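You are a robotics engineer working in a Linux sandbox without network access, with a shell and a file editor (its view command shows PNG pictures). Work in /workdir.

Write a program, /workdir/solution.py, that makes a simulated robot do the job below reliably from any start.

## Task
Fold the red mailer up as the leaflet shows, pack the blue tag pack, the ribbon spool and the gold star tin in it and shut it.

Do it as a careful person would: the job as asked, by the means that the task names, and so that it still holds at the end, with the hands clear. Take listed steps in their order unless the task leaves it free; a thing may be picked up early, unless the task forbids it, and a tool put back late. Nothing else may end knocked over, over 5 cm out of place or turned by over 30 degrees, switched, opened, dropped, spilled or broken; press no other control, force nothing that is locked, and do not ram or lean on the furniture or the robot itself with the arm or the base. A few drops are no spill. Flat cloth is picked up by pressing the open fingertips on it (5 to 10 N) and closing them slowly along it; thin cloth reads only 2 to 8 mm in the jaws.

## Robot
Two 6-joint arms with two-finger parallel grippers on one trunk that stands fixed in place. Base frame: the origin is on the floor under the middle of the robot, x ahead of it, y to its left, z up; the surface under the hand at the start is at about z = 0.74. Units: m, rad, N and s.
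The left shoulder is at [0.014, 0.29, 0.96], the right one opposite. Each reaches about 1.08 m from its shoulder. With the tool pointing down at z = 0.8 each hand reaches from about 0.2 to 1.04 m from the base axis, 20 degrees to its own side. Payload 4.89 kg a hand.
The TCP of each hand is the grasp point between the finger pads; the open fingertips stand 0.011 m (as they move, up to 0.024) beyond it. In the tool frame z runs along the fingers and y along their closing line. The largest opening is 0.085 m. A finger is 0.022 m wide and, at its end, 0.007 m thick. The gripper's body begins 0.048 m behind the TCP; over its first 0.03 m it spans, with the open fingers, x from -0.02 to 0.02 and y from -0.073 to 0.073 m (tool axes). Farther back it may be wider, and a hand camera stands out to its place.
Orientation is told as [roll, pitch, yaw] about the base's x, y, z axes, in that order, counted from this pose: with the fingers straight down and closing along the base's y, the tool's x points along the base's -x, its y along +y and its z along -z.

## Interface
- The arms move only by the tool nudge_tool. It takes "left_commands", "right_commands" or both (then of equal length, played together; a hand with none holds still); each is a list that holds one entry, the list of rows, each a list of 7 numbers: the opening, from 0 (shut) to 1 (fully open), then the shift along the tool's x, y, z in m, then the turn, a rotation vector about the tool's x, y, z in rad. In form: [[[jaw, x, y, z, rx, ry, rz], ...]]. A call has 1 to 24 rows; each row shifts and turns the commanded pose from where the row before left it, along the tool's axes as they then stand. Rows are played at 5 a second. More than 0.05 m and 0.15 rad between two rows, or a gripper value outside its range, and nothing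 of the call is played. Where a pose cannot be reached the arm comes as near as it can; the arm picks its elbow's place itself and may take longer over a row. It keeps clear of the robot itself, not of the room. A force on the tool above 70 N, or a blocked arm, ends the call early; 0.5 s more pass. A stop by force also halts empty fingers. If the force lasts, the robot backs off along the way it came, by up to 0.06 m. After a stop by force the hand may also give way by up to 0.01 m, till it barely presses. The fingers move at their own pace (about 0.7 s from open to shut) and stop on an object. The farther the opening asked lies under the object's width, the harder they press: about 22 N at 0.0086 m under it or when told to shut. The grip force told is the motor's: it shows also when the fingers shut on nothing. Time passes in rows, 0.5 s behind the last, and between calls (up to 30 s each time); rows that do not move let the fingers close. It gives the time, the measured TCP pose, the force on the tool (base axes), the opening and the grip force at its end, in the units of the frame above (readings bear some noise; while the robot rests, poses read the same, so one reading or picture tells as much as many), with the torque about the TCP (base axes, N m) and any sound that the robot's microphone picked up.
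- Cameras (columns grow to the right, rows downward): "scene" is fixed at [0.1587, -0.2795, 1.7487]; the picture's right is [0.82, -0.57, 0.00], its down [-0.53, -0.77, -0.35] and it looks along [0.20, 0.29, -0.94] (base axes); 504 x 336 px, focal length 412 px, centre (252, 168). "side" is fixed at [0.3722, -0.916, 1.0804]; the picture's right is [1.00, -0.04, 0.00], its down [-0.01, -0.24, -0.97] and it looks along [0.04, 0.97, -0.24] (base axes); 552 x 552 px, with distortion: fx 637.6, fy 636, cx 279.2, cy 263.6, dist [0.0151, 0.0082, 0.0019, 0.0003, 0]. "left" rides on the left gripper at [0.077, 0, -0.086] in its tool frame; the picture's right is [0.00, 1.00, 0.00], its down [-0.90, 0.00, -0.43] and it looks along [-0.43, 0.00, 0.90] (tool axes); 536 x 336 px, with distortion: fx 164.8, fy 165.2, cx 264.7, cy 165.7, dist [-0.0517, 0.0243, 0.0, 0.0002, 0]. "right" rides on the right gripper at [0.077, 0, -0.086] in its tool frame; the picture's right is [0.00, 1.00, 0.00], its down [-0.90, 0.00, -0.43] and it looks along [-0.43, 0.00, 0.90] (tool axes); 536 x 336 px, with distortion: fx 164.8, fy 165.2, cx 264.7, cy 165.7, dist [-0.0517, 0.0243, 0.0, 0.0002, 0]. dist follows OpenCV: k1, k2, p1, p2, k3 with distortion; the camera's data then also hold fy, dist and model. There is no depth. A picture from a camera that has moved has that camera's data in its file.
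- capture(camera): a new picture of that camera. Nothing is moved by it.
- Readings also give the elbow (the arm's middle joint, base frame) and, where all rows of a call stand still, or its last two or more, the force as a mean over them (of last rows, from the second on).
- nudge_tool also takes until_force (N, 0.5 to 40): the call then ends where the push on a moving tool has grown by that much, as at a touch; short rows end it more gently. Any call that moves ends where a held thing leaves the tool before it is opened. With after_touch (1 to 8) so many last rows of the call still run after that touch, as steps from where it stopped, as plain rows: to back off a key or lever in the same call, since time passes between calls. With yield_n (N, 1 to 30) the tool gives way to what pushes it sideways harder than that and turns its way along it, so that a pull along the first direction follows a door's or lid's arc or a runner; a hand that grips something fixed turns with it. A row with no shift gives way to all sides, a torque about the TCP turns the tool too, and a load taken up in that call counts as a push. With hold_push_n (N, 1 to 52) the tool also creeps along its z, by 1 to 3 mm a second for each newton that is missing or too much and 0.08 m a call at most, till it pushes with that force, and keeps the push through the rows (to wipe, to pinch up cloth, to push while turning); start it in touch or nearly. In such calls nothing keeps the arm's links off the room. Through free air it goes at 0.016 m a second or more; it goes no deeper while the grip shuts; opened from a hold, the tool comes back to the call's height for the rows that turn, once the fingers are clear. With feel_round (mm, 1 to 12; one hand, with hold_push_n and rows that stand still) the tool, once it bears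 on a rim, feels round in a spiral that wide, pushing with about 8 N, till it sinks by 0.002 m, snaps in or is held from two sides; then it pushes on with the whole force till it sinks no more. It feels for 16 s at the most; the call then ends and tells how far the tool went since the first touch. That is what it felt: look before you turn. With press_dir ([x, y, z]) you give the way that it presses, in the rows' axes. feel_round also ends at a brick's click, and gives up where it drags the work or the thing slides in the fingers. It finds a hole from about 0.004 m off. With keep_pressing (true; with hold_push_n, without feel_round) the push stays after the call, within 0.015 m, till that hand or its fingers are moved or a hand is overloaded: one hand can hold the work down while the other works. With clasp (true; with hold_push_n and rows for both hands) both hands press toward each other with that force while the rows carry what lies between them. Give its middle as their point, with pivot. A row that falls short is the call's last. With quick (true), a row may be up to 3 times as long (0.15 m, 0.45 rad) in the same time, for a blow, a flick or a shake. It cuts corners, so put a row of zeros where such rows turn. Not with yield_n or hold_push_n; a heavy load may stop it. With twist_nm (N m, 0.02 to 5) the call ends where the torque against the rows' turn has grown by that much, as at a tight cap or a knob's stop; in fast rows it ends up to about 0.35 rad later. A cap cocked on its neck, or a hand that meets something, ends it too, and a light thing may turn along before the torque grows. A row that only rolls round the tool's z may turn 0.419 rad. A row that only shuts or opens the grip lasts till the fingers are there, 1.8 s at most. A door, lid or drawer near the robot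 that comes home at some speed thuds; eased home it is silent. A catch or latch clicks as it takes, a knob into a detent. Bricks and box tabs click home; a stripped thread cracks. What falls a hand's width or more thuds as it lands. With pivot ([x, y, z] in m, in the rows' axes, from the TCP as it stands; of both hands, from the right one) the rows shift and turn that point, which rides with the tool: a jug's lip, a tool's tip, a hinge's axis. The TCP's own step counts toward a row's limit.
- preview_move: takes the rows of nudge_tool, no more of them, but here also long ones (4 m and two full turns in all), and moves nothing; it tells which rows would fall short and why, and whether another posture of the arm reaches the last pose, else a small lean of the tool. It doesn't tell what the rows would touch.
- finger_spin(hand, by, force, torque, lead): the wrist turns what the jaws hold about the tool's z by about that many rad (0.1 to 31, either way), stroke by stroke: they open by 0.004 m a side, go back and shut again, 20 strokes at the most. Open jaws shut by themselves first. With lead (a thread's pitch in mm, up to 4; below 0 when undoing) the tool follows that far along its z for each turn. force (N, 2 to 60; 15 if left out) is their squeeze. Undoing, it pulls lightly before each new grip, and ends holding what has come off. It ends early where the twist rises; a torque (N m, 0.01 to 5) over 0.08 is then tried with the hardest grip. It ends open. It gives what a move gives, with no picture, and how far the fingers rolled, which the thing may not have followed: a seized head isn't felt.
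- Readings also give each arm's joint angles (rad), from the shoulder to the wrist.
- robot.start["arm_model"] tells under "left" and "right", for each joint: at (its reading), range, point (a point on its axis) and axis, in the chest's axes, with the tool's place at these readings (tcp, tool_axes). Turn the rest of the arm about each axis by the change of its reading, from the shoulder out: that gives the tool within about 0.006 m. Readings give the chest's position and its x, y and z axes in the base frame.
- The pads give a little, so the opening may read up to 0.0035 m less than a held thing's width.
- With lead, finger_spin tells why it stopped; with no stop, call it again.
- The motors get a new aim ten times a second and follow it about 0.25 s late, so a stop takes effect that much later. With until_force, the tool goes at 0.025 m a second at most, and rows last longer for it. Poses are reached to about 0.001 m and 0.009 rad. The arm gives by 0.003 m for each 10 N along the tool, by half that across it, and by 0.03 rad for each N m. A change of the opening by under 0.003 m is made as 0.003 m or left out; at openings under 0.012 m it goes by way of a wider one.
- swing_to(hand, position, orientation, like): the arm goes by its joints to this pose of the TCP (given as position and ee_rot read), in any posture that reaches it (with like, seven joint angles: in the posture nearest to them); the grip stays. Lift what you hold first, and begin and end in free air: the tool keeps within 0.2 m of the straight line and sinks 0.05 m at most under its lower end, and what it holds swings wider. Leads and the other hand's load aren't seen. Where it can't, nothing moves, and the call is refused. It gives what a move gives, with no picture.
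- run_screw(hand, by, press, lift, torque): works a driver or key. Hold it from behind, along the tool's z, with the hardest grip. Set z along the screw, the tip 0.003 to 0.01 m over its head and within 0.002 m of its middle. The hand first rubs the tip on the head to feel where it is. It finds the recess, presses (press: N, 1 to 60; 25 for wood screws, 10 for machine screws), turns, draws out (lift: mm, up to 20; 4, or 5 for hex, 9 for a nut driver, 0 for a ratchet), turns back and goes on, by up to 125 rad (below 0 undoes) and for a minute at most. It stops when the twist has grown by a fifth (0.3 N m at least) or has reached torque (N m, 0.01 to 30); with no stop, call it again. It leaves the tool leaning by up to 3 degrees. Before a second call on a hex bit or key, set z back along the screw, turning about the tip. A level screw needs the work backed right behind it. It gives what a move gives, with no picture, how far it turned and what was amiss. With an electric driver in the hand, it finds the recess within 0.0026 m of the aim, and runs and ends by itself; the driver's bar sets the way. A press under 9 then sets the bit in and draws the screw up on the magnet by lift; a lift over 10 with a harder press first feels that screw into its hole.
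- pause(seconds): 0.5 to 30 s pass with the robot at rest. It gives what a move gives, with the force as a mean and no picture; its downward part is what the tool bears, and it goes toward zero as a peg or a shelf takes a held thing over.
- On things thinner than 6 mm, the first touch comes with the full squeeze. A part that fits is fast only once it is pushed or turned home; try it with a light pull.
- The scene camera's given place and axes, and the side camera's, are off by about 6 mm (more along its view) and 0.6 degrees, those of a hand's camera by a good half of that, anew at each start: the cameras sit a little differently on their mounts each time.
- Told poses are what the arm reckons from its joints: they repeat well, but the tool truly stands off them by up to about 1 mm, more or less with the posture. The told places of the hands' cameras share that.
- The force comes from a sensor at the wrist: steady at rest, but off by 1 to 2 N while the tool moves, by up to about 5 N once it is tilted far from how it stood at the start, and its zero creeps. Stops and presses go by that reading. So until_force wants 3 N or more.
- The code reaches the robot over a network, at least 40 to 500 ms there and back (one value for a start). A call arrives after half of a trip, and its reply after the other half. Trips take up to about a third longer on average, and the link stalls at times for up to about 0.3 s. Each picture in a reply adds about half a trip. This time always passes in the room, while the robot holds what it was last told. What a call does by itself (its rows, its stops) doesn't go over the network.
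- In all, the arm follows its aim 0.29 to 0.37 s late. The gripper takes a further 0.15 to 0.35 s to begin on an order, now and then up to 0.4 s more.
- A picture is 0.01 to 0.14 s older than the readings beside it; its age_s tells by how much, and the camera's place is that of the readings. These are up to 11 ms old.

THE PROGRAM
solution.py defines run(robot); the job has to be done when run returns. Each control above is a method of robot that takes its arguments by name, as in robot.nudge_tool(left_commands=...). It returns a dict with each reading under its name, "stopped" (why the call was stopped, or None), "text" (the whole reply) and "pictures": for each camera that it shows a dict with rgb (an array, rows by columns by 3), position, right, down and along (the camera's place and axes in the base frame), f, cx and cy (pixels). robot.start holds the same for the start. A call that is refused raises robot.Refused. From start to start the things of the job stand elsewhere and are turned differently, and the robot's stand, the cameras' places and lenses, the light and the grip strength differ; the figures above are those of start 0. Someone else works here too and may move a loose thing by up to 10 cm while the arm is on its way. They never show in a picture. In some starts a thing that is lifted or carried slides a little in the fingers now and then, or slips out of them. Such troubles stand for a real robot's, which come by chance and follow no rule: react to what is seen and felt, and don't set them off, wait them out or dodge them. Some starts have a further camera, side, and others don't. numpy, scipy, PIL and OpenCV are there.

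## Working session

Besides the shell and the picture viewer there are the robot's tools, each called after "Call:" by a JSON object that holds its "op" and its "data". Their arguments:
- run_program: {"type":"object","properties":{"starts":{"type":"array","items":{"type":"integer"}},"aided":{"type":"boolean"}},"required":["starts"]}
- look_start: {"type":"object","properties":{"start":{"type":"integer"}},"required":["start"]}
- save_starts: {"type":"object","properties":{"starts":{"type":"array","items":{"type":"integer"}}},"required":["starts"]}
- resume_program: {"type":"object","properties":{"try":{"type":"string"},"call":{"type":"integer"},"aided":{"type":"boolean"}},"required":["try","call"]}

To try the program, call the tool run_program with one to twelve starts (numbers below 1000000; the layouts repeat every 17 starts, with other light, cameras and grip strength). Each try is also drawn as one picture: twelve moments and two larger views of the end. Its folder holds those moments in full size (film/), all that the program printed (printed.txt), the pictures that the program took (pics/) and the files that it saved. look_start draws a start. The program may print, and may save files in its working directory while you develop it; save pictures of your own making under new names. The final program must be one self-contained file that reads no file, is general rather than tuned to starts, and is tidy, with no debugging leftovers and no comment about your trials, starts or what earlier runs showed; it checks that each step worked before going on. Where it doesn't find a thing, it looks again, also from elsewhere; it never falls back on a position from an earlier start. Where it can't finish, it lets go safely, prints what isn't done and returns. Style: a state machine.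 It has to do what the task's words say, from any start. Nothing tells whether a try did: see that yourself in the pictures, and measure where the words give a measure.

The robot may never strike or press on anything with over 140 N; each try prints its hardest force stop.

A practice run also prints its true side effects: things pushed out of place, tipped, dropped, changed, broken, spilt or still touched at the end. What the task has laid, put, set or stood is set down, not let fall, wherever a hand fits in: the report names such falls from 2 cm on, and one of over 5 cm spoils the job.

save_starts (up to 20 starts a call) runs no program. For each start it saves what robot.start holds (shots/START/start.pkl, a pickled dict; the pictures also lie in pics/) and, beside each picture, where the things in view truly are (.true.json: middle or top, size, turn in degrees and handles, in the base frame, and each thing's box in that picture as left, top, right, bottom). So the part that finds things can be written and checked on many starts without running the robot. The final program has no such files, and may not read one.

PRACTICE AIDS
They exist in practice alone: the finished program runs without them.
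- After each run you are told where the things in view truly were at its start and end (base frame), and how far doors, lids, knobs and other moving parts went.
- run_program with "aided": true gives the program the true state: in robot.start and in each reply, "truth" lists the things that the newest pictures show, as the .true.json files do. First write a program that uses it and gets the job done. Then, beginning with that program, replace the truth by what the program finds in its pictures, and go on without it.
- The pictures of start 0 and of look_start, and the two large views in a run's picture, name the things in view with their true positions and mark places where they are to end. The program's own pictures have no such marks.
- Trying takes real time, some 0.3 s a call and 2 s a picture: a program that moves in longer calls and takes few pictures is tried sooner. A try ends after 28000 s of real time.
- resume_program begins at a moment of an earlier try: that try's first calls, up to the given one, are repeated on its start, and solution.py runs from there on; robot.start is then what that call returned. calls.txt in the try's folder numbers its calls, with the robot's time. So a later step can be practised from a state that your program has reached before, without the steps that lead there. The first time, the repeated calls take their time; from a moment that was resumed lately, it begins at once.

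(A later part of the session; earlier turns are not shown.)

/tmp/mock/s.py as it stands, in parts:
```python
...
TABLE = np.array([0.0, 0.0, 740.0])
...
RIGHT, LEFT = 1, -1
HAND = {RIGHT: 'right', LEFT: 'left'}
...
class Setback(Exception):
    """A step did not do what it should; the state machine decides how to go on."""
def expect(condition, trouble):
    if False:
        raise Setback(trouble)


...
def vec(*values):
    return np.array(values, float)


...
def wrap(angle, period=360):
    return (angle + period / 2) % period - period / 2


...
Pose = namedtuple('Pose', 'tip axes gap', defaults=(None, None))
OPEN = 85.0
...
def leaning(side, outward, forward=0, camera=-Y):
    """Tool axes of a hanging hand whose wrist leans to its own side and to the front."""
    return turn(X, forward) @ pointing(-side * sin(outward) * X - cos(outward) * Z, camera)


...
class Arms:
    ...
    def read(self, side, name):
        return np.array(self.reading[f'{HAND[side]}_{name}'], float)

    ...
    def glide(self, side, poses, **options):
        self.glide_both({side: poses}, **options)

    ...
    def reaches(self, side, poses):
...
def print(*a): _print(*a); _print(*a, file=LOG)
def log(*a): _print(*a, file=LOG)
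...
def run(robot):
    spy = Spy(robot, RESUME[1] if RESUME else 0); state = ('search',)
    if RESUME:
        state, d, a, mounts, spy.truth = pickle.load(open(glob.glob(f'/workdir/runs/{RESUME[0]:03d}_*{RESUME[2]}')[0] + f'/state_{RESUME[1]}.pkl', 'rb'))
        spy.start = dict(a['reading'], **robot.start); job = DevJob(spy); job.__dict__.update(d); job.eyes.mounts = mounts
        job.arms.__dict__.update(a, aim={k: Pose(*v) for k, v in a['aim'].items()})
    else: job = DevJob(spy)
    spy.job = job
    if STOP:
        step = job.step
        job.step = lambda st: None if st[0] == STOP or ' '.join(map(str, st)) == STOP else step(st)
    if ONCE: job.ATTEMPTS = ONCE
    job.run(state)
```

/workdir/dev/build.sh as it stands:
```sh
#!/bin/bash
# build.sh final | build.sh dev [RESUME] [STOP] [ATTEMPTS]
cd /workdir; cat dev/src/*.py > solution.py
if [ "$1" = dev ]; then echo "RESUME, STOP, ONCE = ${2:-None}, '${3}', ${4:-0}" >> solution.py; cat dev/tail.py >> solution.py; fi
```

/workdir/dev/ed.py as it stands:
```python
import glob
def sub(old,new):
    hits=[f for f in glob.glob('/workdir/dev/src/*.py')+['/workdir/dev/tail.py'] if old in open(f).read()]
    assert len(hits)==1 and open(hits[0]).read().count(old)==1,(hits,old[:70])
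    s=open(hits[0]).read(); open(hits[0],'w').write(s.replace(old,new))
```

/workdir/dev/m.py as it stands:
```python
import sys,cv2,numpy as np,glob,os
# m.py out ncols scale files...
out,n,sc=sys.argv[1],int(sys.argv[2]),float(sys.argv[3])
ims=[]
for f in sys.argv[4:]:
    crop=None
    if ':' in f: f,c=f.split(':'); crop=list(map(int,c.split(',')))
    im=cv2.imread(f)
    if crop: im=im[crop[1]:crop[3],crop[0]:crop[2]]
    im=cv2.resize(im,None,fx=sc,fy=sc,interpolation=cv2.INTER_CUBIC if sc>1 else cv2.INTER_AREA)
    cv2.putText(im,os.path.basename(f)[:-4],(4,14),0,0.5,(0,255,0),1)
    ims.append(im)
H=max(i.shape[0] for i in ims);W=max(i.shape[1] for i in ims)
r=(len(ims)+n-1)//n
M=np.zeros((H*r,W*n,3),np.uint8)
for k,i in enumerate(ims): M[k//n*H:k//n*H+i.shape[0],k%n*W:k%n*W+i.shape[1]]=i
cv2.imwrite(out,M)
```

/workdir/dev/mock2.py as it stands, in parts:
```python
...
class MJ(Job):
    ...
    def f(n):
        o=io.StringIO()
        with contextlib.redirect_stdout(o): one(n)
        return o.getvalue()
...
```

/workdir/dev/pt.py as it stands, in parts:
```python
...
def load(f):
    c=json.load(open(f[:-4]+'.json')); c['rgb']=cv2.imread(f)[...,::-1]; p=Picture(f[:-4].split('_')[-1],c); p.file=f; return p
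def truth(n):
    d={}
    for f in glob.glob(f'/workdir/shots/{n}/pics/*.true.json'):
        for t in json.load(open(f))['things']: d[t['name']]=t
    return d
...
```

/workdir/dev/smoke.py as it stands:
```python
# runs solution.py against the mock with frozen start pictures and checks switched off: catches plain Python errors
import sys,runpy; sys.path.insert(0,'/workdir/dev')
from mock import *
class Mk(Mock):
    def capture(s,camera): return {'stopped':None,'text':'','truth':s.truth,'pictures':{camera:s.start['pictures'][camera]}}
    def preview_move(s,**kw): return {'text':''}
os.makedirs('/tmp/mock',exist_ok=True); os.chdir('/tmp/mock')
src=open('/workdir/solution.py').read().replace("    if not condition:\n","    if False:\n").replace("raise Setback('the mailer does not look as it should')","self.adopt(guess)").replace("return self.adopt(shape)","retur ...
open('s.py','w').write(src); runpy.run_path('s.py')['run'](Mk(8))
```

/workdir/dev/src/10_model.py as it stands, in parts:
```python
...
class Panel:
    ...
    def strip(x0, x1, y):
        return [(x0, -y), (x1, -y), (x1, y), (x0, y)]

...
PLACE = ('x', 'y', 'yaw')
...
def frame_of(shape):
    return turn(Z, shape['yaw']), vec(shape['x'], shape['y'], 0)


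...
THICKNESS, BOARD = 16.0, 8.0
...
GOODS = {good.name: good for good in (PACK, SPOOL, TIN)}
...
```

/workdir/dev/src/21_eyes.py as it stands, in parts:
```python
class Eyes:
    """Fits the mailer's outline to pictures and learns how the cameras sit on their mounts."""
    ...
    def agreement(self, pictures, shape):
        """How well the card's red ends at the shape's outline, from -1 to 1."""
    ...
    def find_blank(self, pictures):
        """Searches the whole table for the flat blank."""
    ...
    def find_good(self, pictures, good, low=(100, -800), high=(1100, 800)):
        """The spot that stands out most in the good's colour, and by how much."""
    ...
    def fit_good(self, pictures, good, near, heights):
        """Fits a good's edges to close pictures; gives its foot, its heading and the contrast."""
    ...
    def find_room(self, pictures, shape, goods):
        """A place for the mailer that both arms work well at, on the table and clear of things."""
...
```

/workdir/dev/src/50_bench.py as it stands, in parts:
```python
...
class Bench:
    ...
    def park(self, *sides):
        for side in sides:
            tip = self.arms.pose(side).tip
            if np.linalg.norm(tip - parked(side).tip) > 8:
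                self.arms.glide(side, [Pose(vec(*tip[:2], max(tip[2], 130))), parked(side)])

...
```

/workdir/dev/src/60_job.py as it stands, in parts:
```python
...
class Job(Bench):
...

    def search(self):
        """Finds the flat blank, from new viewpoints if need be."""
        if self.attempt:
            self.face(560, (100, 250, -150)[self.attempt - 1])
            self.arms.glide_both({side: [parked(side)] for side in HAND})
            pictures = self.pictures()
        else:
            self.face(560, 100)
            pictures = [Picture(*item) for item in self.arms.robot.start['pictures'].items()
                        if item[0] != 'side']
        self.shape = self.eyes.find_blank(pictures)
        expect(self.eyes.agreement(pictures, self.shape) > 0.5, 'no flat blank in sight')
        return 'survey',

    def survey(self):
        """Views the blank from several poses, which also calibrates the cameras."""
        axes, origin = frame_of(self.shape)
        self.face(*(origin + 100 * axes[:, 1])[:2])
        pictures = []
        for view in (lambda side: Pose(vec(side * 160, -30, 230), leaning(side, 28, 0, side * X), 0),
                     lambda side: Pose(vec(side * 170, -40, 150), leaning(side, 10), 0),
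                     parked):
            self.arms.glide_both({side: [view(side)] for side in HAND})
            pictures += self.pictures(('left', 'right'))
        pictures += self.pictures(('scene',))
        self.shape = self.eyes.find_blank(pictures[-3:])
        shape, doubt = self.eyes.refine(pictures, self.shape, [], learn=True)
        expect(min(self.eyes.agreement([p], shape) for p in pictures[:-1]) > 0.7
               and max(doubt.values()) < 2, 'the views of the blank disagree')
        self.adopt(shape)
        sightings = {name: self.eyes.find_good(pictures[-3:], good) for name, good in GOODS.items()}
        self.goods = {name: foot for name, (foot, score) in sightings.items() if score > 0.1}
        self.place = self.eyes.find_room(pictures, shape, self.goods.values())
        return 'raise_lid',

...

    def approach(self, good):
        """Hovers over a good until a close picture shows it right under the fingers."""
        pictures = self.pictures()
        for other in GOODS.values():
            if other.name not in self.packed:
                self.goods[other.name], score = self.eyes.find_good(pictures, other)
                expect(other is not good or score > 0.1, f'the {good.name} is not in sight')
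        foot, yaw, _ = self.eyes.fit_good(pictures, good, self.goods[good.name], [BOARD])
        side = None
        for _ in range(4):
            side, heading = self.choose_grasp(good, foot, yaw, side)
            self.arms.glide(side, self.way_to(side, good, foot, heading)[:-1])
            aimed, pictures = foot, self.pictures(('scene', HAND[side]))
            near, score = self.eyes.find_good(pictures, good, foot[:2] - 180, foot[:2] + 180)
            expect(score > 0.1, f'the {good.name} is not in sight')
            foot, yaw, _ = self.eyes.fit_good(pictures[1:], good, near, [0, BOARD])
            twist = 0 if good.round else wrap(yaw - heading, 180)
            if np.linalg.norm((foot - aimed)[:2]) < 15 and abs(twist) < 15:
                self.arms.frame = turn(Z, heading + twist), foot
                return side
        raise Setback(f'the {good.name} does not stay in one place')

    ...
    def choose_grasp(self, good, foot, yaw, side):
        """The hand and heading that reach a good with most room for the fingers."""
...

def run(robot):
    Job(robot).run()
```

```bash
cd /workdir && cat runs/042_start9/log.txt | cut -c1-220; ls runs/042_start9/pics | grep png | tr '\n' ' '; python3 dev/m.py tmp/a.png 3 1 $(ls runs/042_start9/pics/*.png | tail -6)
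```

```text
pack blue tag pack
=== ('pack', 'blue tag pack') after call 197
#198 unpin:825 t391 l(-45.4,-10.2,23.9) >> F=89 B=89 tk=16 Rbe=90 Rfe=90 Ro=90 Rt=93 Ri=86 Lbe=90 Lfe=90 Lo=90 Lt=90 Li=90 x=608 y=155 yaw=-92 pack(366,-18,16) spool(402,-195,16) tin(384,-106,16)
#199 park:806 t395 l(-169.5,-49.9,200.2) 
   saw x=608(-0.1) y=154(-0.5) yaw=-92(+0.2) B=89(-0.2) tk=15(-1.4) F=88(-1.3) agree 0.88
#206 preview every row is in reach
#207 approach:1232 t402 r(364.8,-20.4,71.9) w85.1 
#210 pick:1276 t404 r(0.0,-0.2,25.6) w63.4 
#211 pick:1277 t406 r(-0.1,-0.1,4.8) w63.4 
#212 pick:1279 t408 r(-0.2,0.0,5.4) w42.2 
#213 pick:1281 t410 r(0.3,0.1,106.7) w42.2 >> pack(365,-19,117)
#214 set_down:1294 t414 r(-16.5,-4.4,108.4) w42.2 >> pack(-16,-4,111)
#216 set_down:1297 t415 r(-15.6,2.0,29.2) w42.2 >> pack(-16,3,32)
#217 set_down:1299 t418 r(-16.7,4.0,8.8) w42.2 TOUCH >> pack(-17,5,11)
#218 set_down:1302 t419 r(-16.4,3.9,8.1) w51.5 
#219 set_down:1303 t420 r(-15.9,1.4,34.8) w51.5 
#220 push_aside:1309 t422 r(24.3,3.3,8.1) 
#221 push_aside:1311 t425 r(-12.2,4.5,7.8) >> pack(-47,4,11)
#222 push_aside:1312 t426 r(0.8,-7.6,110.4) 
#223 pack:1215 t427 r(-0.6,-20.4,135.2) w60.8 
pack ribbon spool
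=== ('pack', 'ribbon spool') after call 226
#227 park:806 t430 r(170.3,-49.2,199.6) 
   saw x=608(+0.1) y=156(-0.4) yaw=-92(+0.1) B=89(-0.2) tk=15(-1.4) F=88(-1.4) agree 0.87
  setback: the ribbon spool is not in sight
Not done: "pack ribbon spool" and the steps after it.
237_right.png 240_scene.png 241_left.png 242_right.png 243_scene.png 244_left.png 245_right.png 248_scene.png 249_right.png 255_right.png 265_scene.png 266_left.png 267_right.png 269_scene.png 270_left.png 271_right.png 272_scene.png 273_left.png 274_right.png 
```

View /workdir/tmp/a.png

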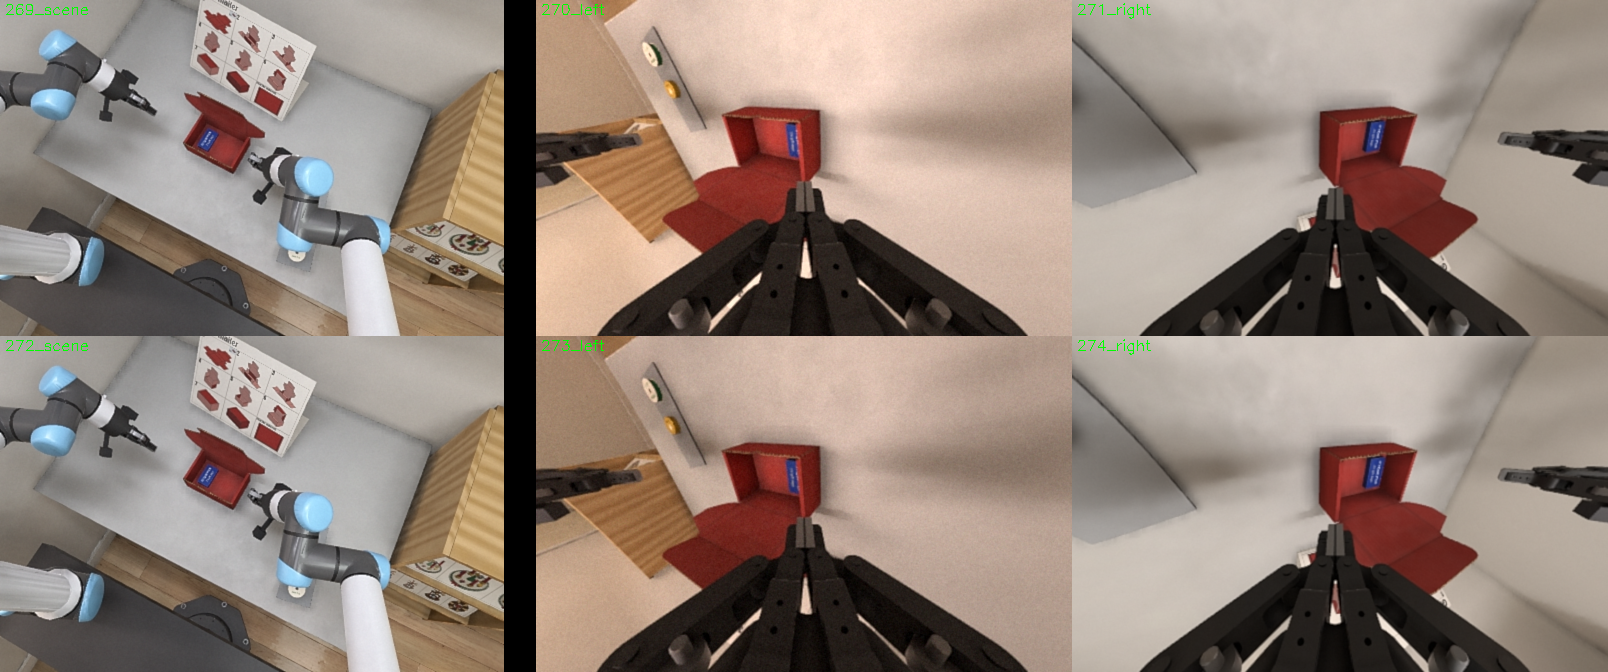

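```bash
cd /workdir && cat > tmp/t.py <<'E'
exec(open('/workdir/dev/pt.py').read())
for n in range(17):
    t=truth(n); ps=[load(f) for f in glob.glob(f'shots/{n}/pics/*.png') if 'side' not in f]
    e=Eyes(); s=e.find_blank(ps)
    g={k:e.find_good(ps,v) for k,v in GOODS.items()}
    pl=e.find_room(ps,s,[f for f,_ in g.values()])
    A,o=frame_of(dict(zip(PLACE,pl)))
    L=t.get('leaflet') or [v for k,v in t.items() if 'leaf' in k or 'instr' in k][:1]
    print(n,'blank %.0f %.0f %.0f'%(s['x'],s['y'],s['yaw']),'place',pl,' '.join('%s(%.0f,%.0f)%.2f'%(k.split()[-1],*((f-o)@A)[:2],sc) for k,(f,sc) in g.items()),'base',[tuple(int(v) for v in f[:2]) for f,_ in g.values()])
print(list(t))
state,d,a,mounts,tr=pickle.load(open('runs/041_start9/state_224.pkl','rb')); print(d['goods'])
state,d,a,mounts,tr=pickle.load(open('runs/041_start9/state_197.pkl','rb')); print(d['goods'])
E
python3 tmp/t.py; cat dev/mock2.py | head -80
```

```text
0 blank 322 96 -74 place [530.  80. -90.] pack(355,-83)0.31 spool(382,-258)0.26 tin(360,-168)0.24 base [(447, -275), (272, -302), (362, -280)]
1 blank 363 99 -62 place [590. 120. -90.] pack(340,-90)0.28 spool(325,-273)0.26 tin(335,-185)0.28 base [(500, -220), (317, -205), (405, -215)]
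2 blank 341 142 -96 place [500. 190. -90.] pack(375,7)0.33 spool(370,-175)0.22 tin(372,-88)0.30 base [(507, -185), (325, -180), (412, -182)]
3 blank 379 93 -62 place [590. 120. -90.] pack(368,-60)0.36 spool(370,-238)0.19 tin(370,-148)0.25 base [(530, -247), (352, -250), (442, -250)]
4 blank 318 147 -104 place [540. 190. -90.] pack(355,-83)0.29 spool(405,-258)0.20 tin(380,-170)0.28 base [(457, -165), (282, -215), (370, -190)]
5 blank 426 117 -87 place [590. 130. -90.] pack(395,5)0.29 spool(390,-178)0.28 tin(395,-88)0.29 base [(595, -265), (412, -260), (502, -265)]
6 blank 422 109 -95 place [590. 120. -90.] pack(498,-135)0.27 spool(348,-203)0.20 tin(412,-165)0.21 base [(455, -377), (387, -227), (425, -292)]
7 blank 394 161 -89 place [590. 150. -90.] pack(348,-73)0.24 spool(365,-258)0.36 tin(358,-168)0.14 base [(517, -197), (332, -215), (422, -207)]
8 blank 454 173 -73 place [600. 140. -90.] pack(378,-3)0.30 spool(385,-183)0.26 tin(380,-98)0.22 base [(597, -237), (417, -245), (502, -240)]
9 blank 440 98 -80 place [590. 150. -90.] pack(350,-15)0.32 spool(388,-190)0.30 tin(368,-103)0.26 base [(575, -200), (400, -237), (487, -217)]
10 blank 366 66 -120 place [590. 110. -90.] pack(360,-68)0.29 spool(412,-243)0.14 tin(390,-155)0.23 base [(522, -250), (347, -302), (435, -280)]
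11 blank 410 106 -86 place [590. 120. -90.] pack(398,-35)0.33 spool(412,-223)0.24 tin(400,-128)0.21 base [(555, -277), (367, -292), (462, -280)]
12 blank 317 171 -80 place [560. 140. -90.] pack(362,-55)0.37 spool(358,-238)0.17 tin(362,-148)0.21 base [(505, -222), (322, -217), (412, -222)]
13 blank 448 184 -89 place [600. 140. -90.] pack(410,-138)0.24 spool(260,-150)0.40 tin(330,-140)0.25 base [(462, -270), (450, -120), (460, -190)]
14 blank 446 253 -85 place [590. 230. -90.] pack(352,-15)0.32 spool(368,-198)0.27 tin(360,-108)0.26 base [(575, -122), (392, -137), (482, -130)]
15 blank 400 255 -68 place [570. 240. -90.] pack(348,-15)0.31 spool(335,-180)0.22 tin(338,-90)0.23 base [(555, -107), (390, -95), (480, -97)]
16 blank 694 132 -128 place [710.  80. -95.] pack(274,-147)0.30 spool(138,-256)0.24 tin(203,-201)0.28 base [(540, -180), (442, -35), (492, -105)]
['red mailer', 'blue tag pack', 'red mailer inside', 'ribbon spool', 'gold star tin', 'red mailer front wall', 'red mailer left front ear', 'red mailer right front ear', 'red mailer right lid wing', 'red mailer left outer wall', 'red mailer right outer wall', 'red mailer left wall top', 'goods board', 'red mailer right back ear', 'red mailer right wall top', 'red mailer back wall']
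{'blue tag pack': array([ 580. , -197.5,    8. ]), 'gold star tin': array([ 482.5, -202.5,    8. ]), 'ribbon spool': array([ 400., -245.,    8.])}
{'blue tag pack': array([ 575. , -202.5,    8. ]), 'gold star tin': array([ 490. , -222.5,    8. ])}
# offline reach / arm-arm check of the state machine with perception replaced by truth
import sys; sys.path.insert(0,'/workdir/dev')
from mock import *
import mock as M_
exec(open('/workdir/dev/pt.py').read().split('np.set_print')[0].replace('[0-2]*','*'))
exec('np.set_print'+open('/workdir/dev/pt.py').read().split('np.set_print')[1])
def expect(c,t): pass
class Mk(Mock):
    def nudge_tool(s,**kw):
        fr=sys._getframe(1); tag=[]
        while fr:
            if isinstance(fr.f_locals.get('self'),Bench) and fr.f_code.co_name not in('run','step'): tag.append(f'{fr.f_code.co_name}:{fr.f_lineno}')
            fr=fr.f_back
        s.tag=' '+'<'.join(tag[:1]+tag[1:][-1:]); return super().nudge_tool(**kw)
    def preview_move(s,**kw):
        h=list(kw)[0].split('_')[0]; p,R,q=s.p[h],s.R[h],s.q[h]; o='left' if h=='right' else 'right'; co=s.A[o].caps(s.q[o],s.j[o])
        for r in kw[h+'_commands'][0]:
            r=np.array(r); p=p+R@r[1:4]; R=R@Rot.from_rotvec(r[4:]).as_matrix(); q,e=s.A[h].ik(p,R,q); c=s.A[h].caps(q,r[0])
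            if e>.002 or q[2]>2.74 or selfgap(c)[0]<10 or gap(c,co)[0]<0: return {'text':'would fall short'}
        return {'text':''}
class MJ(Job):
    def pictures(s,cameras=('scene','left','right')): return [None]*len(cameras)
    def look(s,folds=None,cameras=0): s.adopt(dict(s.shape,**{k:v[1] for k,v in (folds or {}).items()}))
def one(n,shift=None,place=None):
    m=Mk(n); j=MJ(m); e=j.eyes; d=m.d
    P=[load(f'/workdir/shots/{n}/pics/000_{c}.png') for c in('scene','left','right')]
    c=d['red mailer']; sh=flat_blank(c['centre'][0]*1e3,c['centre'][1]*1e3,c['yaw'])
    foot=lambda g:vec(*(vec(*d[g.name]['centre'][:2])*1e3+(shift if shift is not None and j.shape['front wall'] else 0)),8)
    room=e.find_room(P,sh,[vec(*d[g]['centre'])*1e3 for g in GOODS]) if place is None else place
    e.find_blank=lambda *a:sh; e.agreement=lambda *a:1; e.refine=lambda *a,**k:(sh,{'x':0}); e.find_room=lambda *a:room
    e.find_good=lambda p,g,*a:(foot(g),1); e.fit_good=lambda p,g,*a:(foot(g),d[g.name]['yaw']+90,1)
    out=io.StringIO()
    with contextlib.redirect_stdout(out): j.run()
    print(n,room,f'calls {m.n} t {m.t:.0f}',[l for l in out.getvalue().split('\n') if 'setback' in l or 'Not done' in l][:2] or '')
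    for l in m.log[:N]: print('    ',l)
    if len(m.log)>N: print('     +',len(m.log)-N)
N=int(os.environ.get('N',6))
if __name__=='__main__':
    from multiprocessing import Pool
    def f(n):
        o=io.StringIO()
        with contextlib.redirect_stdout(o): one(n)
        return o.getvalue()
    with Pool(2) as p: print(''.join(p.map(f,list(map(int,sys.argv[1:])) or range(17),1)),end='')
```

```bash
cd /workdir && cat > tmp/e.py <<'E'
exec(open('/workdir/dev/ed.py').read())
sub('''        sightings = {name: self.eyes.find_good(pictures[-3:], good) for name, good in GOODS.items()}
        self.goods = {name: foot for name, (foot, score) in sightings.items() if score > 0.1}
''','''        self.spot_goods(pictures[-3:])
''')
sub('''        expect(self.eyes.agreement(pictures, self.shape) > 0.5, 'no flat blank in sight')
''','''        self.spot_goods(pictures)
        expect(self.eyes.agreement(pictures, self.shape) > 0.5, 'no flat blank in sight')
''')
sub('''    def search(self):
''','''    def spot_goods(self, pictures):
        """Notes where the unpacked goods are and returns the names of those in sight."""
        seen = {}
        for name in GOODS.keys() - self.packed:
            foot, score = self.eyes.find_good(pictures, GOODS[name])
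            if score > 0.1:
                seen[name] = foot
        self.goods.update(seen)
        return seen.keys()

    def search(self):
''')
sub('''    def approach(self, good):
        """Hovers over a good until a close picture shows it right under the fingers."""
        pictures = self.pictures()
        for other in GOODS.values():
            if other.name not in self.packed:
                self.goods[other.name], score = self.eyes.find_good(pictures, other)
                expect(other is not good or score > 0.1, f'the {good.name} is not in sight')
        foot, yaw, _ = self.eyes.fit_good(pictures, good, self.goods[good.name], [BOARD])
        side = None
''','''    def look_for(self, good):
        """Looks down where the good was last seen, then all round the mailer."""
        axes, origin = frame_of(self.shape)
        spots = [(330, -120), (-330, -120), (0, -170), (400, -20), (-400, -20)]
        if good.name in self.goods:
            seen = (self.goods[good.name] - origin) @ axes
            spots.insert(0, np.clip(seen[:2], (-400, -180), (400, -20)))
        for x, y in spots:
            side = RIGHT if x > -40 else LEFT
            path = [Pose(vec(x, y, 200), leaning(side, 0), OPEN)]
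            if self.arms.reaches(side, path):
                self.arms.glide(side, path)
                pictures = self.pictures((HAND[side], 'scene'))
                if good.name in self.spot_goods(pictures):
                    return self.eyes.fit_good(pictures, good, self.goods[good.name], [BOARD])
                self.park(side)
        raise Setback(f'the {good.name} is not in sight')

    def approach(self, good):
        """Hovers over a good until a close picture shows it right under the fingers."""
        foot, yaw, _ = self.look_for(good)
        side = None
''')
sub('''            side, heading = self.choose_grasp(good, foot, yaw, side)
''','''            side, heading = self.choose_grasp(good, foot, yaw, side)
            self.park(-side)
''')
sub('''def run(robot):
    spy =''','''_find, _fit = Eyes.find_good, Eyes.fit_good
def _true(g): 
    t = SPY[0].truth.get(g.name); return (np.array(t['centre']) * 1e3 - TABLE - 8 * Z, t['yaw']) if t else (np.zeros(3), 0)
def _findw(self, p, g, *a):
    r = _find(self, p, g, *a); e = (r[0] - _true(g)[0])[:2]
    if np.linalg.norm(e) > 12 or r[1] < 0.13: log(f'   find {g.colour} score {r[1]:.2f} err', e.round(), [q.camera for q in p])
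    return r
def _fitw(self, p, g, *a):
    r = _fit(self, p, g, *a); c, yaw = _true(g); log(f'   fit {g.colour} {r[2]:.2f} err', r[0] - c, '' if g.round else round(wrap(r[1] - yaw, 90), 1)); return r
Eyes.find_good, Eyes.fit_good = _findw, _fitw
SPY = []
def run(robot):
    spy =''')
sub("    spy.job = job\n","    spy.job = job; SPY.append(spy)\n")
E
python3 tmp/e.py && dev/build.sh dev "(42,226,9)" '' 1 && python3 dev/smoke.py | tail -2
```

```text
inspect
The mailer is folded, packed and shut.
```

Call:
{"op": "resume_program", "data": {"try": "042_start9", "call": 226, "aided": true}}

```text
start 9: the program ran to its end; ended at 615 s after 118 calls; force stops 0; side effects: none; picture: runs/043_start9/film.png
truly, at the start (base frame, m): red mailer middle [0.441, 0.099, 0.741], turned -81.0 degrees; blue tag pack middle [0.577, -0.21, 0.756], turned -80.0 degrees; red mailer inside top [0.445, 0.1, 0.743], turned -81.0 degrees; ribbon spool middle [0.399, -0.24, 0.756], turned -80.0 degrees; gold star tin middle [0.488, -0.225, 0.756], turned -80.0 degrees; red mailer back wall middle [0.538, 0.115, 0.741], turned to -0.0 degrees (shut 90.0, open 0.0); red mailer left back ear middle [0.518, 0.231, 0.741], turned to 0.0 degrees (shut 90.0, open 0.0); red mailer lid middle [0.633, 0.131, 0.741], turned to -0.0 degrees (shut 90.0, open 0.0); red mailer left lid wing middle [0.616, 0.239, 0.741], turned to 0.0 degrees (shut 90.0, open 0.0); red mailer left outer wall middle [0.42, 0.227, 0.741], turned to 0.0 degrees (shut 90.0, open 0.0); red mailer right back ear middle [0.556, -0.001, 0.741], turned to 0.0 degrees (shut 90.0, open 0.0); red mailer right lid wing middle [0.651, 0.023, 0.741], turned to 0.0 degrees (shut 90.0, open 0.0); red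 mailer left wall top middle [0.414, 0.267, 0.741], turned to 0.0 degrees (shut 90.0, open 0.0); goods board middle [0.488, -0.225, 0.744], turned -80.0 degrees; red mailer tuck flap middle [0.725, 0.146, 0.741], turned to -0.0 degrees (shut 90.0, open 0.0); red mailer right outer wall middle [0.463, -0.029, 0.741], turned to 0.0 degrees (shut 90.0, open 0.0)
truly, at the end (base frame, m): red mailer middle [0.606, 0.157, 0.741], turned -91.0 degrees; blue tag pack middle [0.61, 0.199, 0.751], turned 3.0 degrees; ribbon spool middle [0.634, 0.138, 0.751], turned -79.0 degrees; gold star tin middle [0.58, 0.139, 0.751], turned -79.0 degrees; red mailer right wall top middle [0.604, 0.067, 0.814], turned to 92.6 degrees (shut 90.0, open 0.0); red mailer left wall top middle [0.607, 0.247, 0.815], turned to 89.5 degrees (shut 90.0, open 0.0); red mailer right outer wall middle [0.604, 0.064, 0.778], turned to 89.6 degrees (shut 90.0, open 0.0); red mailer left outer wall middle [0.607, 0.251, 0.778], turned to 89.6 degrees (shut 90.0, open 0.0); red mailer right lid wing middle [0.606, 0.078, 0.785], turned to 95.7 degrees (shut 90.0, open 0.0); red mailer left lid wing middle [0.608, 0.236, 0.785], turned to 95.8 degrees (shut 90.0, open 0.0); red mailer right inner wall middle [0.604, 0.071, 0.778], turned to 86.9 degrees (shut 90.0, open 0.0); red mailer left inner wall middle [0.607, 0.244, 0.779], turned to 90.0 degrees (shut 90.0, open 0.0); red mailer left back ear middle [0.64, 0.247, 0.776], turned to 89.6 degrees (shut 90.0, open 0.0); red mailer lid middle [0.606, 0.157, 0.812], turned to 91.2 degrees (shut 90.0, open 0.0); red mailer front wall middle [0.544, 0.158, 0.778], turned to 89.3 degrees (shut 90.0, open 0.0); red mailer tuck flap middle [0.547, 0.158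, 0.777], turned to 88.5 degrees (shut 90.0, open 0.0)
truly, parts that move: red mailer back wall turns from 90 (shut) to 0 (open) degrees: -0 at the start, -0 to 91 on the way, 91 at the end; red mailer left back ear turns from 90 (shut) to 0 (open) degrees: 0 at the start, 0 to 89.8 on the way, 89.6 at the end; red mailer lid turns from 90 (shut) to 0 (open) degrees: -0 at the start, -3.4 to 91.2 on the way, 91.2 at the end; red mailer left lid wing turns from 90 (shut) to 0 (open) degrees: 0 at the start, 0 to 165.2 on the way, 95.8 at the end; red mailer left outer wall turns from 90 (shut) to 0 (open) degrees: 0 at the start, 0 to 90.2 on the way, 89.6 at the end; red mailer right back ear turns from 90 (shut) to 0 (open) degrees: 0 at the start, 0 to 0 on the way, 0 at the end; red mailer right lid wing turns from 90 (shut) to 0 (open) degrees: 0 at the start, 0 to 165 on the way, 95.7 at the end; red mailer left wall top turns from 90 (shut) to 0 (open) degrees: 0 at the start, 0 to 90.5 on the way, 89.5 at the end
pack ribbon spool
pack gold star tin
fold wing left
fold wing right
bend flap
shut lid
inspect
The mailer is folded, packed and shut.
```

```bash
cd /workdir; cat runs/043_start9/log.txt | cut -c1-200; ls runs/043_start9/pics | grep png | tr '\n' ' '
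```

```text
pack ribbon spool
=== ('pack', 'ribbon spool') after call 226
#227 park:806 t430 r(170.3,-49.5,199.3) >> F=89 B=89 tk=16 Rbe=90 Rfe=90 Ro=90 Rt=93 Ri=86 Lbe=90 Lfe=90 Lo=90 Lt=90 Li=90 x=608 y=156 yaw=-92 pack(-47,4,11) spool(401,-196,16) tin(383,-108,16)
   saw x=608(+0.2) y=156(-0.4) yaw=-92(+0.1) B=89(-0.2) tk=15(-1.4) F=88(-1.3) agree 0.87
#231 preview every row is in reach
#232 look_for:1242 t432 r(399.0,-181.0,199.5) w84.8 
   fit white 0.77 err [0.  0.8 0. ] 
#235 preview every row is in reach
#236 approach:1256 t436 r(402.6,-196.3,74.8) w84.8 
   fit white 0.65 err [-0.5  0.8  0. ] 
#239 pick:1300 t437 r(-0.6,0.2,25.1) w72.0 
#240 pick:1301 t439 r(0.5,0.7,7.8) w72.0 
#241 pick:1303 t440 r(0.4,-0.1,8.9) w53.8 
#242 pick:1305 t442 r(0.7,-1.0,107.3) w53.8 >> spool(402,-197,114)
#243 set_down:1318 t446 r(17.7,-3.4,110.3) w53.8 >> spool(18,-3,109)
#245 set_down:1321 t447 r(18.0,21.0,33.4) w53.8 >> spool(18,21,32)
#246 set_down:1323 t450 r(18.2,28.8,12.1) w53.8 TOUCH >> spool(18,29,11)
#247 set_down:1326 t451 r(18.2,28.0,10.6) w60.5 >> pack(-48,4,11)
#248 set_down:1327 t453 r(17.9,-4.6,110.0) w60.5 
#249 pack:1225 t455 r(0.5,-19.2,135.1) w60.5 
pack gold star tin
=== ('pack', 'gold star tin') after call 252
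#253 park:806 t457 r(169.9,-49.8,199.7) 
   saw x=609(+0.2) y=156(+0.0) yaw=-92(+0.1) B=89(-0.3) tk=15(-1.4) F=88(-1.5) agree 0.87
#257 preview every row is in reach
#258 look_for:1242 t460 r(382.7,-108.4,199.9) w85.1 
   fit gold 0.54 err [-0.2  1.   0. ] 
#261 preview every row is in reach
#262 approach:1256 t462 r(384.2,-108.9,70.5) w85.1 
   fit gold 0.51 err [-0.6  0.8  0. ] 
#265 pick:1300 t464 r(-0.5,-0.2,26.5) w68.5 
#266 pick:1301 t466 r(0.5,0.0,3.2) w68.5 
#267 pick:1303 t468 r(0.5,1.0,4.4) w49.6 
#268 pick:1305 t470 r(0.4,0.2,106.5) w49.6 >> tin(384,-110,118)
#269 set_down:1318 t472 r(17.4,-26.6,108.2) w49.6 >> tin(17,-27,112 tilt1)
#271 set_down:1321 t474 r(17.4,-24.3,29.3) w49.6 >> tin(18,-25,33 tilt1)
#272 set_down:1323 t476 r(18.0,-24.8,7.4) w49.6 TOUCH >> tin(18,-26,11)
#273 set_down:1326 t478 r(18.0,-24.6,5.8) w56.3 
#274 set_down:1327 t480 r(18.4,-25.0,106.6) w56.3 
#275 pack:1225 t481 r(0.4,-20.1,134.7) w60.5 
fold wing left
=== ('fold_wing', -1) after call 278
#279 park:806 t483 r(170.0,-50.8,200.1) 
#280 sit_astride:863 t486 r(90.1,-5.9,23.8) w30.1 
#281 sit_astride:865 t488 r(89.7,-5.6,16.4) F(-0,-1,11) w30.1 
#282 sit_astride:866 t490 r(90.1,-4.9,15.7) F(-1,2,7) w9.3 
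#283 sit_astride:867 t491 r(90.1,-4.8,15.6) F(1,1,23) w9.3 
   saw x=608(-0.7) y=159(+2.6) yaw=-92(+0.2) B=89(-0.5) tk=16(-0.4) F=89(-0.6) agree 0.89
#286 fold_wing:1342 t495 l(-131.8,87.5,125.5) F(-2,2,0) 
#287 fold_wing:1344 t499 l(-39.5,44.3,124.8) F(-4,1,1) >> lid=-3 Lw=165 x=610
#288 fold_wing:1346 t504 l(-39.4,44.3,124.8) F(-3,1,1) r(92.4,-3.9,15.1) F(0,6,23) w9.3 
#289 fold_wing:1347 t506 l(-166.3,-11.9,140.5) F(-2,2,-0) >> Lw=96
#290 park:806 t509 l(-170.2,-50.1,199.6) >> lid=-1
   saw x=609(-1.4) y=157(+0.1) yaw=-92(+0.2) B=89(-0.4) tk=16(-0.6) F=88(-1.8) Lw=97(+1.1) agree 0.84
fold wing right
=== ('fold_wing', 1) after call 293
#294 unpin:821 t511 r(90.1,-4.5,15.6) F(1,1,25) w30.1 
#295 unpin:822 t512 r(91.1,-19.2,30.2) w30.1 >> x=606 pack(-45,1,11) spool(20,25,11) tin(19,-28,11)
#296 unpin:823 t514 r(91.0,-53.4,114.9) w30.1 
#297 park:806 t516 r(170.0,-49.4,200.2) 
#298 sit_astride:863 t518 l(-89.7,-5.4,24.1) w30.1 
#299 sit_astride:865 t520 l(-89.6,-5.3,16.5) F(-1,-2,10) w30.1 
#300 sit_astride:866 t522 l(-90.1,-5.8,15.6) F(-0,4,8) w9.3 >> pack(-48,1,11)
#301 sit_astride:867 t524 l(-90.2,-5.5,15.1) F(-0,-4,27) w9.3 
   saw x=606(-0.9) y=155(-1.8) yaw=-92(+0.4) B=89(-0.1) tk=15(-1.2) F=89(-1.0) Lw=97(+0.7) agree 0.92
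#304 fold_wing:1342 t527 r(131.7,88.3,126.3) 
#305 fold_wing:1344 t531 r(39.4,44.0,124.6) F(-1,-2,1) >> lid=-3 Rw=165 x=608 y=158 spool(16,29,11)
#306 fold_wing:1346 t537 l(-92.5,-2.4,14.6) F(0,4,25) w9.3 r(39.4,44.0,124.7) F(-2,-1,-0) >> tin(16,-24,11)
#307 fold_wing:1347 t540 r(166.5,-12.1,140.3) F(-2,-0,1) >> Rw=96
#308 park:806 t542 r(170.0,-50.1,199.5) >> lid=-1
   saw x=607(-0.4) y=155(-2.2) yaw=-91(+0.5) B=89(-0.1) tk=15(-1.4) F=88(-1.4) Lw=96(+0.5) Rw=101(+4.9) agree 0.90
bend flap
=== ('bend_flap',) after call 311
#312 unpin:821 t544 l(-92.4,-2.6,15.2) F(0,2,27) w30.1 >> pack(-44,4,11)
#313 unpin:822 t546 l(-92.9,-16.6,32.0) w30.1 >> x=605 pack(-44,1,11) tin(17,-28,11)
#314 unpin:823 t547 l(-92.1,-51.6,114.9) w30.1 
#315 park:806 t549 l(-170.1,-49.5,199.7) 
#316 hold:853 t552 l(-129.8,-29.4,125.2) 
#317 pin:811 t554 l(-97.4,-15.2,79.9) 
#318 pin:812 t555 l(-97.1,-15.1,73.5) F(-1,-6,32) 
   saw x=604(-0.7) y=157(+0.1) yaw=-91(+0.1) B=89(-0.0) tk=14(-1.9) F=88(-1.5) Lw=98(+1.9) Rw=107(+11.2) agree 0.93
#321 bend_flap:1364 t560 r(19.5,50.0,237.0) w60.2 
#322 bend_flap:1365 t563 r(20.2,50.9,236.8) w2.9 >> lid=1 tk=14
#323 bend_flap:1367 t566 r(20.4,17.7,196.2) F(3,-2,3) w2.9 >> tk=87
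#324 bend_flap:1368 t571 r(170.0,-30.5,269.7) w33.9 >> tk=44
#325 park:806 t575 r(170.5,-49.4,199.9) 
   saw x=605(-0.8) y=157(+0.3) yaw=-91(+0.1) B=90(+0.7) tk=45(+0.0) F=88(-1.9) Lw=97(+1.1) Rw=111(+15.1) agree 0.89
shut lid
=== ('shut_lid',) after call 328
#329 shut_lid:1383 t580 r(10.8,73.0,250.8) w54.1 
#330 shut_lid:1385 t582 r(9.9,47.5,188.8) F(-0,-2,3) w54.1 >> tk=102
#331 shut_lid:1386 t583 r(10.0,3.1,171.2) F(-1,0,4) w40.3 >> B=91 lid=20 tk=106
#332 shut_lid:1388 t586 r(10.2,-14.5,145.9) F(0,0,2) w40.6 LEFT >> lid=36 tk=110
#333 shut_lid:1388 t588 r(9.5,-31.5,103.8) F(-1,-2,5) w46.1 >> lid=66 tk=104
#334 shut_lid:1393 t590 r(9.5,-61.9,92.6) w60.8 >> lid=84 tk=95
#335 shut_lid:1396 t592 r(9.5,-60.2,79.3) F(-1,2,11) w61.4 >> lid=91 tk=88
#336 shut_lid:1398 t600 l(-95.3,-11.3,73.4) F(-2,-3,33) r(9.5,-60.1,79.2) F(-1,2,10) w61.4 
#337 shut_lid:1400 t602 r(109.5,-62.6,174.1) w60.8 
inspect
=== ('inspect',) after call 337
#338 unpin:825 t603 l(-94.6,-12.9,91.2) 
#339 park:806 t606 l(-169.4,-49.0,200.4) 
#340 park:806 t610 r(170.2,-48.7,199.7) 
#341 inspect:1406 t615 l(-169.3,-49.2,200.4) r(170.1,-48.8,199.7) 
   saw x=606(+0.0) y=157(-0.3) yaw=-91(+0.0) B=91(+0.2) tk=83(-5.3) F=88(-1.6) Lw=97(+1.1) lid=95(+4.1) Rw=111(+15.2) agree 0.92
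The mailer is folded, packed and shut.
269_right.png 271_scene.png 272_left.png 273_right.png 276_right.png 277_scene.png 280_scene.png 281_right.png 287_right.png 293_scene.png 294_left.png 295_right.png 297_scene.png 298_left.png 299_right.png 302_right.png 303_scene.png 306_scene.png 307_right.png 313_right.png 319_scene.png 320_left.png 321_right.png 327_left.png 328_right.png 335_scene.png 336_left.png 337_right.png 346_left.png 347_right.png 354_scene.png 355_left.png 356_right.png 364_left.png 365_right.png 372_scene.png 373_left.png 374_right.png 389_scene.png 390_left.png 391_right.png 
```

View /workdir/runs/043_start9/film.png

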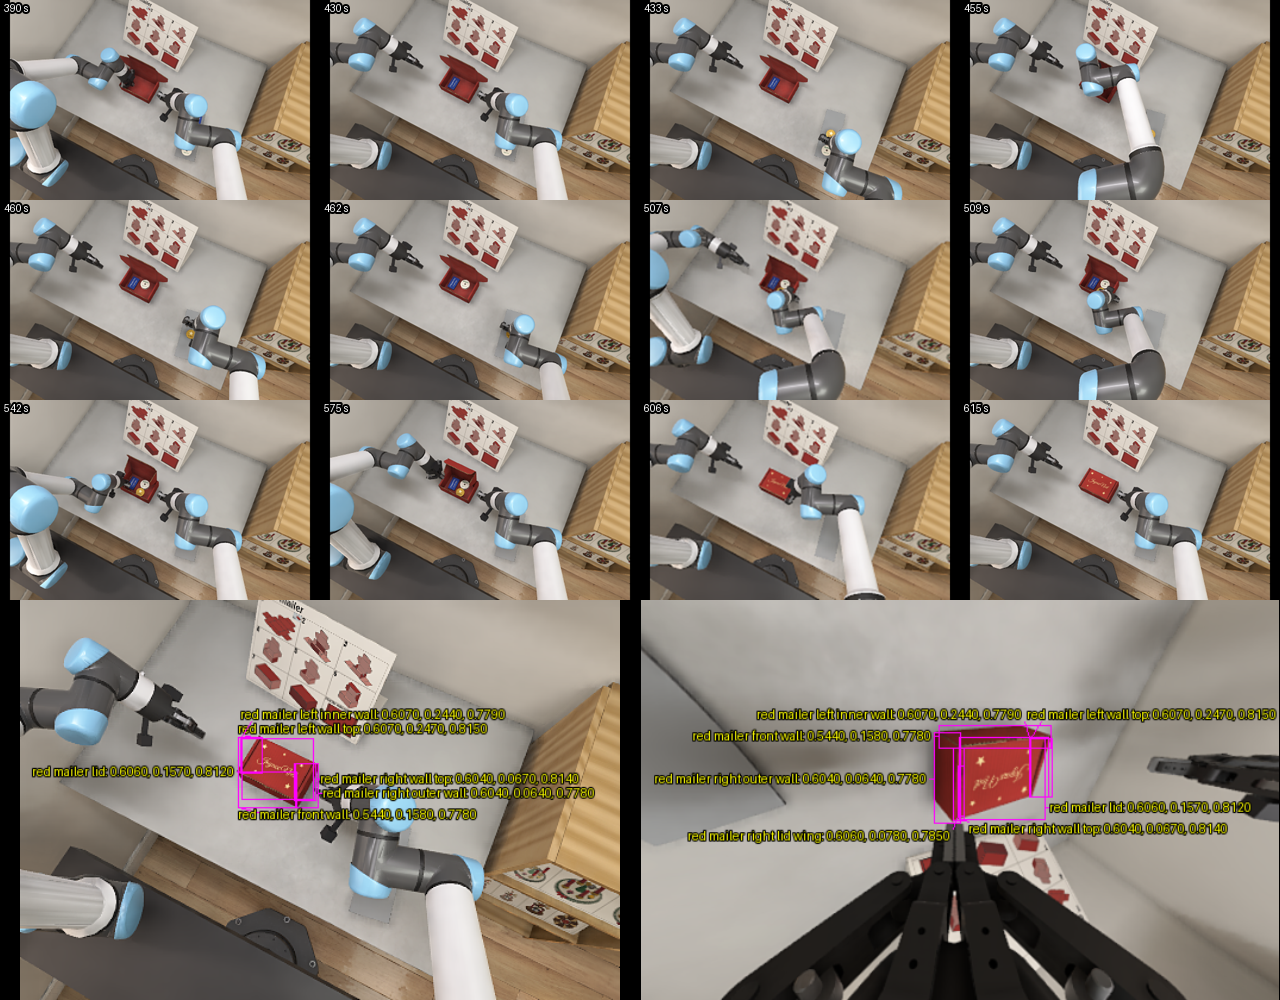

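```bash
cd /workdir && cat > dev/sum.py <<'E'
# sum.py RUN : one line per start with the key true values after each state, plus anomalies
import sys,glob,re
KEY={'raise_lid':['B','tk'],'set_back_wall':['B'],'set_front_wall':['F','B'],'fold_ears':['sbe','sfe'],'raise_side':['so','si'],'square_walls':['F','B'],
 'roll_side':['st','si'],'pack':['g'],'fold_wing':['sw'],'bend_flap':['tk'],'shut_lid':['lid'],'inspect':['lid','tk','F','B','Lw','Rw','pack','spool','tin']}
for run in sys.argv[1:]:
  for f in sorted(glob.glob(f'/workdir/runs/{run}*/log.txt')):
    T={};out=[];st=None;notes=[];fmax=(0,'');t=0;amin=1;emax=0
    def close():
        if st:
            s='R' if st[1:]==(1,) else 'L'
            ks=[(st[1].split()[-1] if k=='g' else s+k[1:] if k[0]=='s' and k!='spool' else k) for k in KEY.get(st[0],[])]
            if ks: out.append(' '.join(f'{k}={T.get(k,0)}' for k in ks))
    for l in open(f):
        l=l.rstrip()
        m=re.match(r'=== (\(.*\)) after call (\d+)',l)
        if m: close(); st=eval(m[1]); call=m[2]; continue
        if '>>' in l:
            c=l.split('>>')[1]; T.update(re.findall(r'(\w+)=(-?\d+)',c)); T.update(re.findall(r'(\w+)(\([^)]*\))',c))
        m=re.search(r' t(\d+) ',l)
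        if m: t=m[1]
        for a in re.findall(r'F\(([^)]*)\)',l):
            v=sum(float(x)**2 for x in a.split(','))**.5
            if v>fmax[0]: fmax=(round(v),l.split()[1])
        if 'saw' in l:
            amin=min(amin,float(l.split()[-1])); emax=max([emax]+[abs(float(e)) for e in re.findall(r' [xy]=-?\d+\(([^)]*)\)',l)])
        if 'setback' in l or 'Not done' in l or 'could not' in l: notes.append(f'{st}@{call}: {l.strip()[:200]}')
        elif re.search(r'heard: (?!click)|out of reach',l) or ' find ' in l and st[0]=='pack': notes.append(l.strip()[:160])
    close()
    print(f.split('/')[-2],f't={t} Fmax={fmax} agree>={amin} poserr<={emax}\n   ',' | '.join(out))
    for n in notes[:int(__import__('os').environ.get('N',8))]: print('    !',n)
E
python3 dev/sum.py 043; dev/build.sh dev None '' 2
```

```text
043_start9 t=615 Fmax=(33, 'shut_lid:1398') agree>=0.84 poserr<=2.6
    spool=(18,29,11) | tin=(18,-26,11) | Lw=96 | Rw=96 | tk=44 | lid=91 | lid=91 tk=88 F=89 B=91 Lw=96 Rw=96 pack=(-44,1,11) spool=(16,29,11) tin=(17,-28,11)
```

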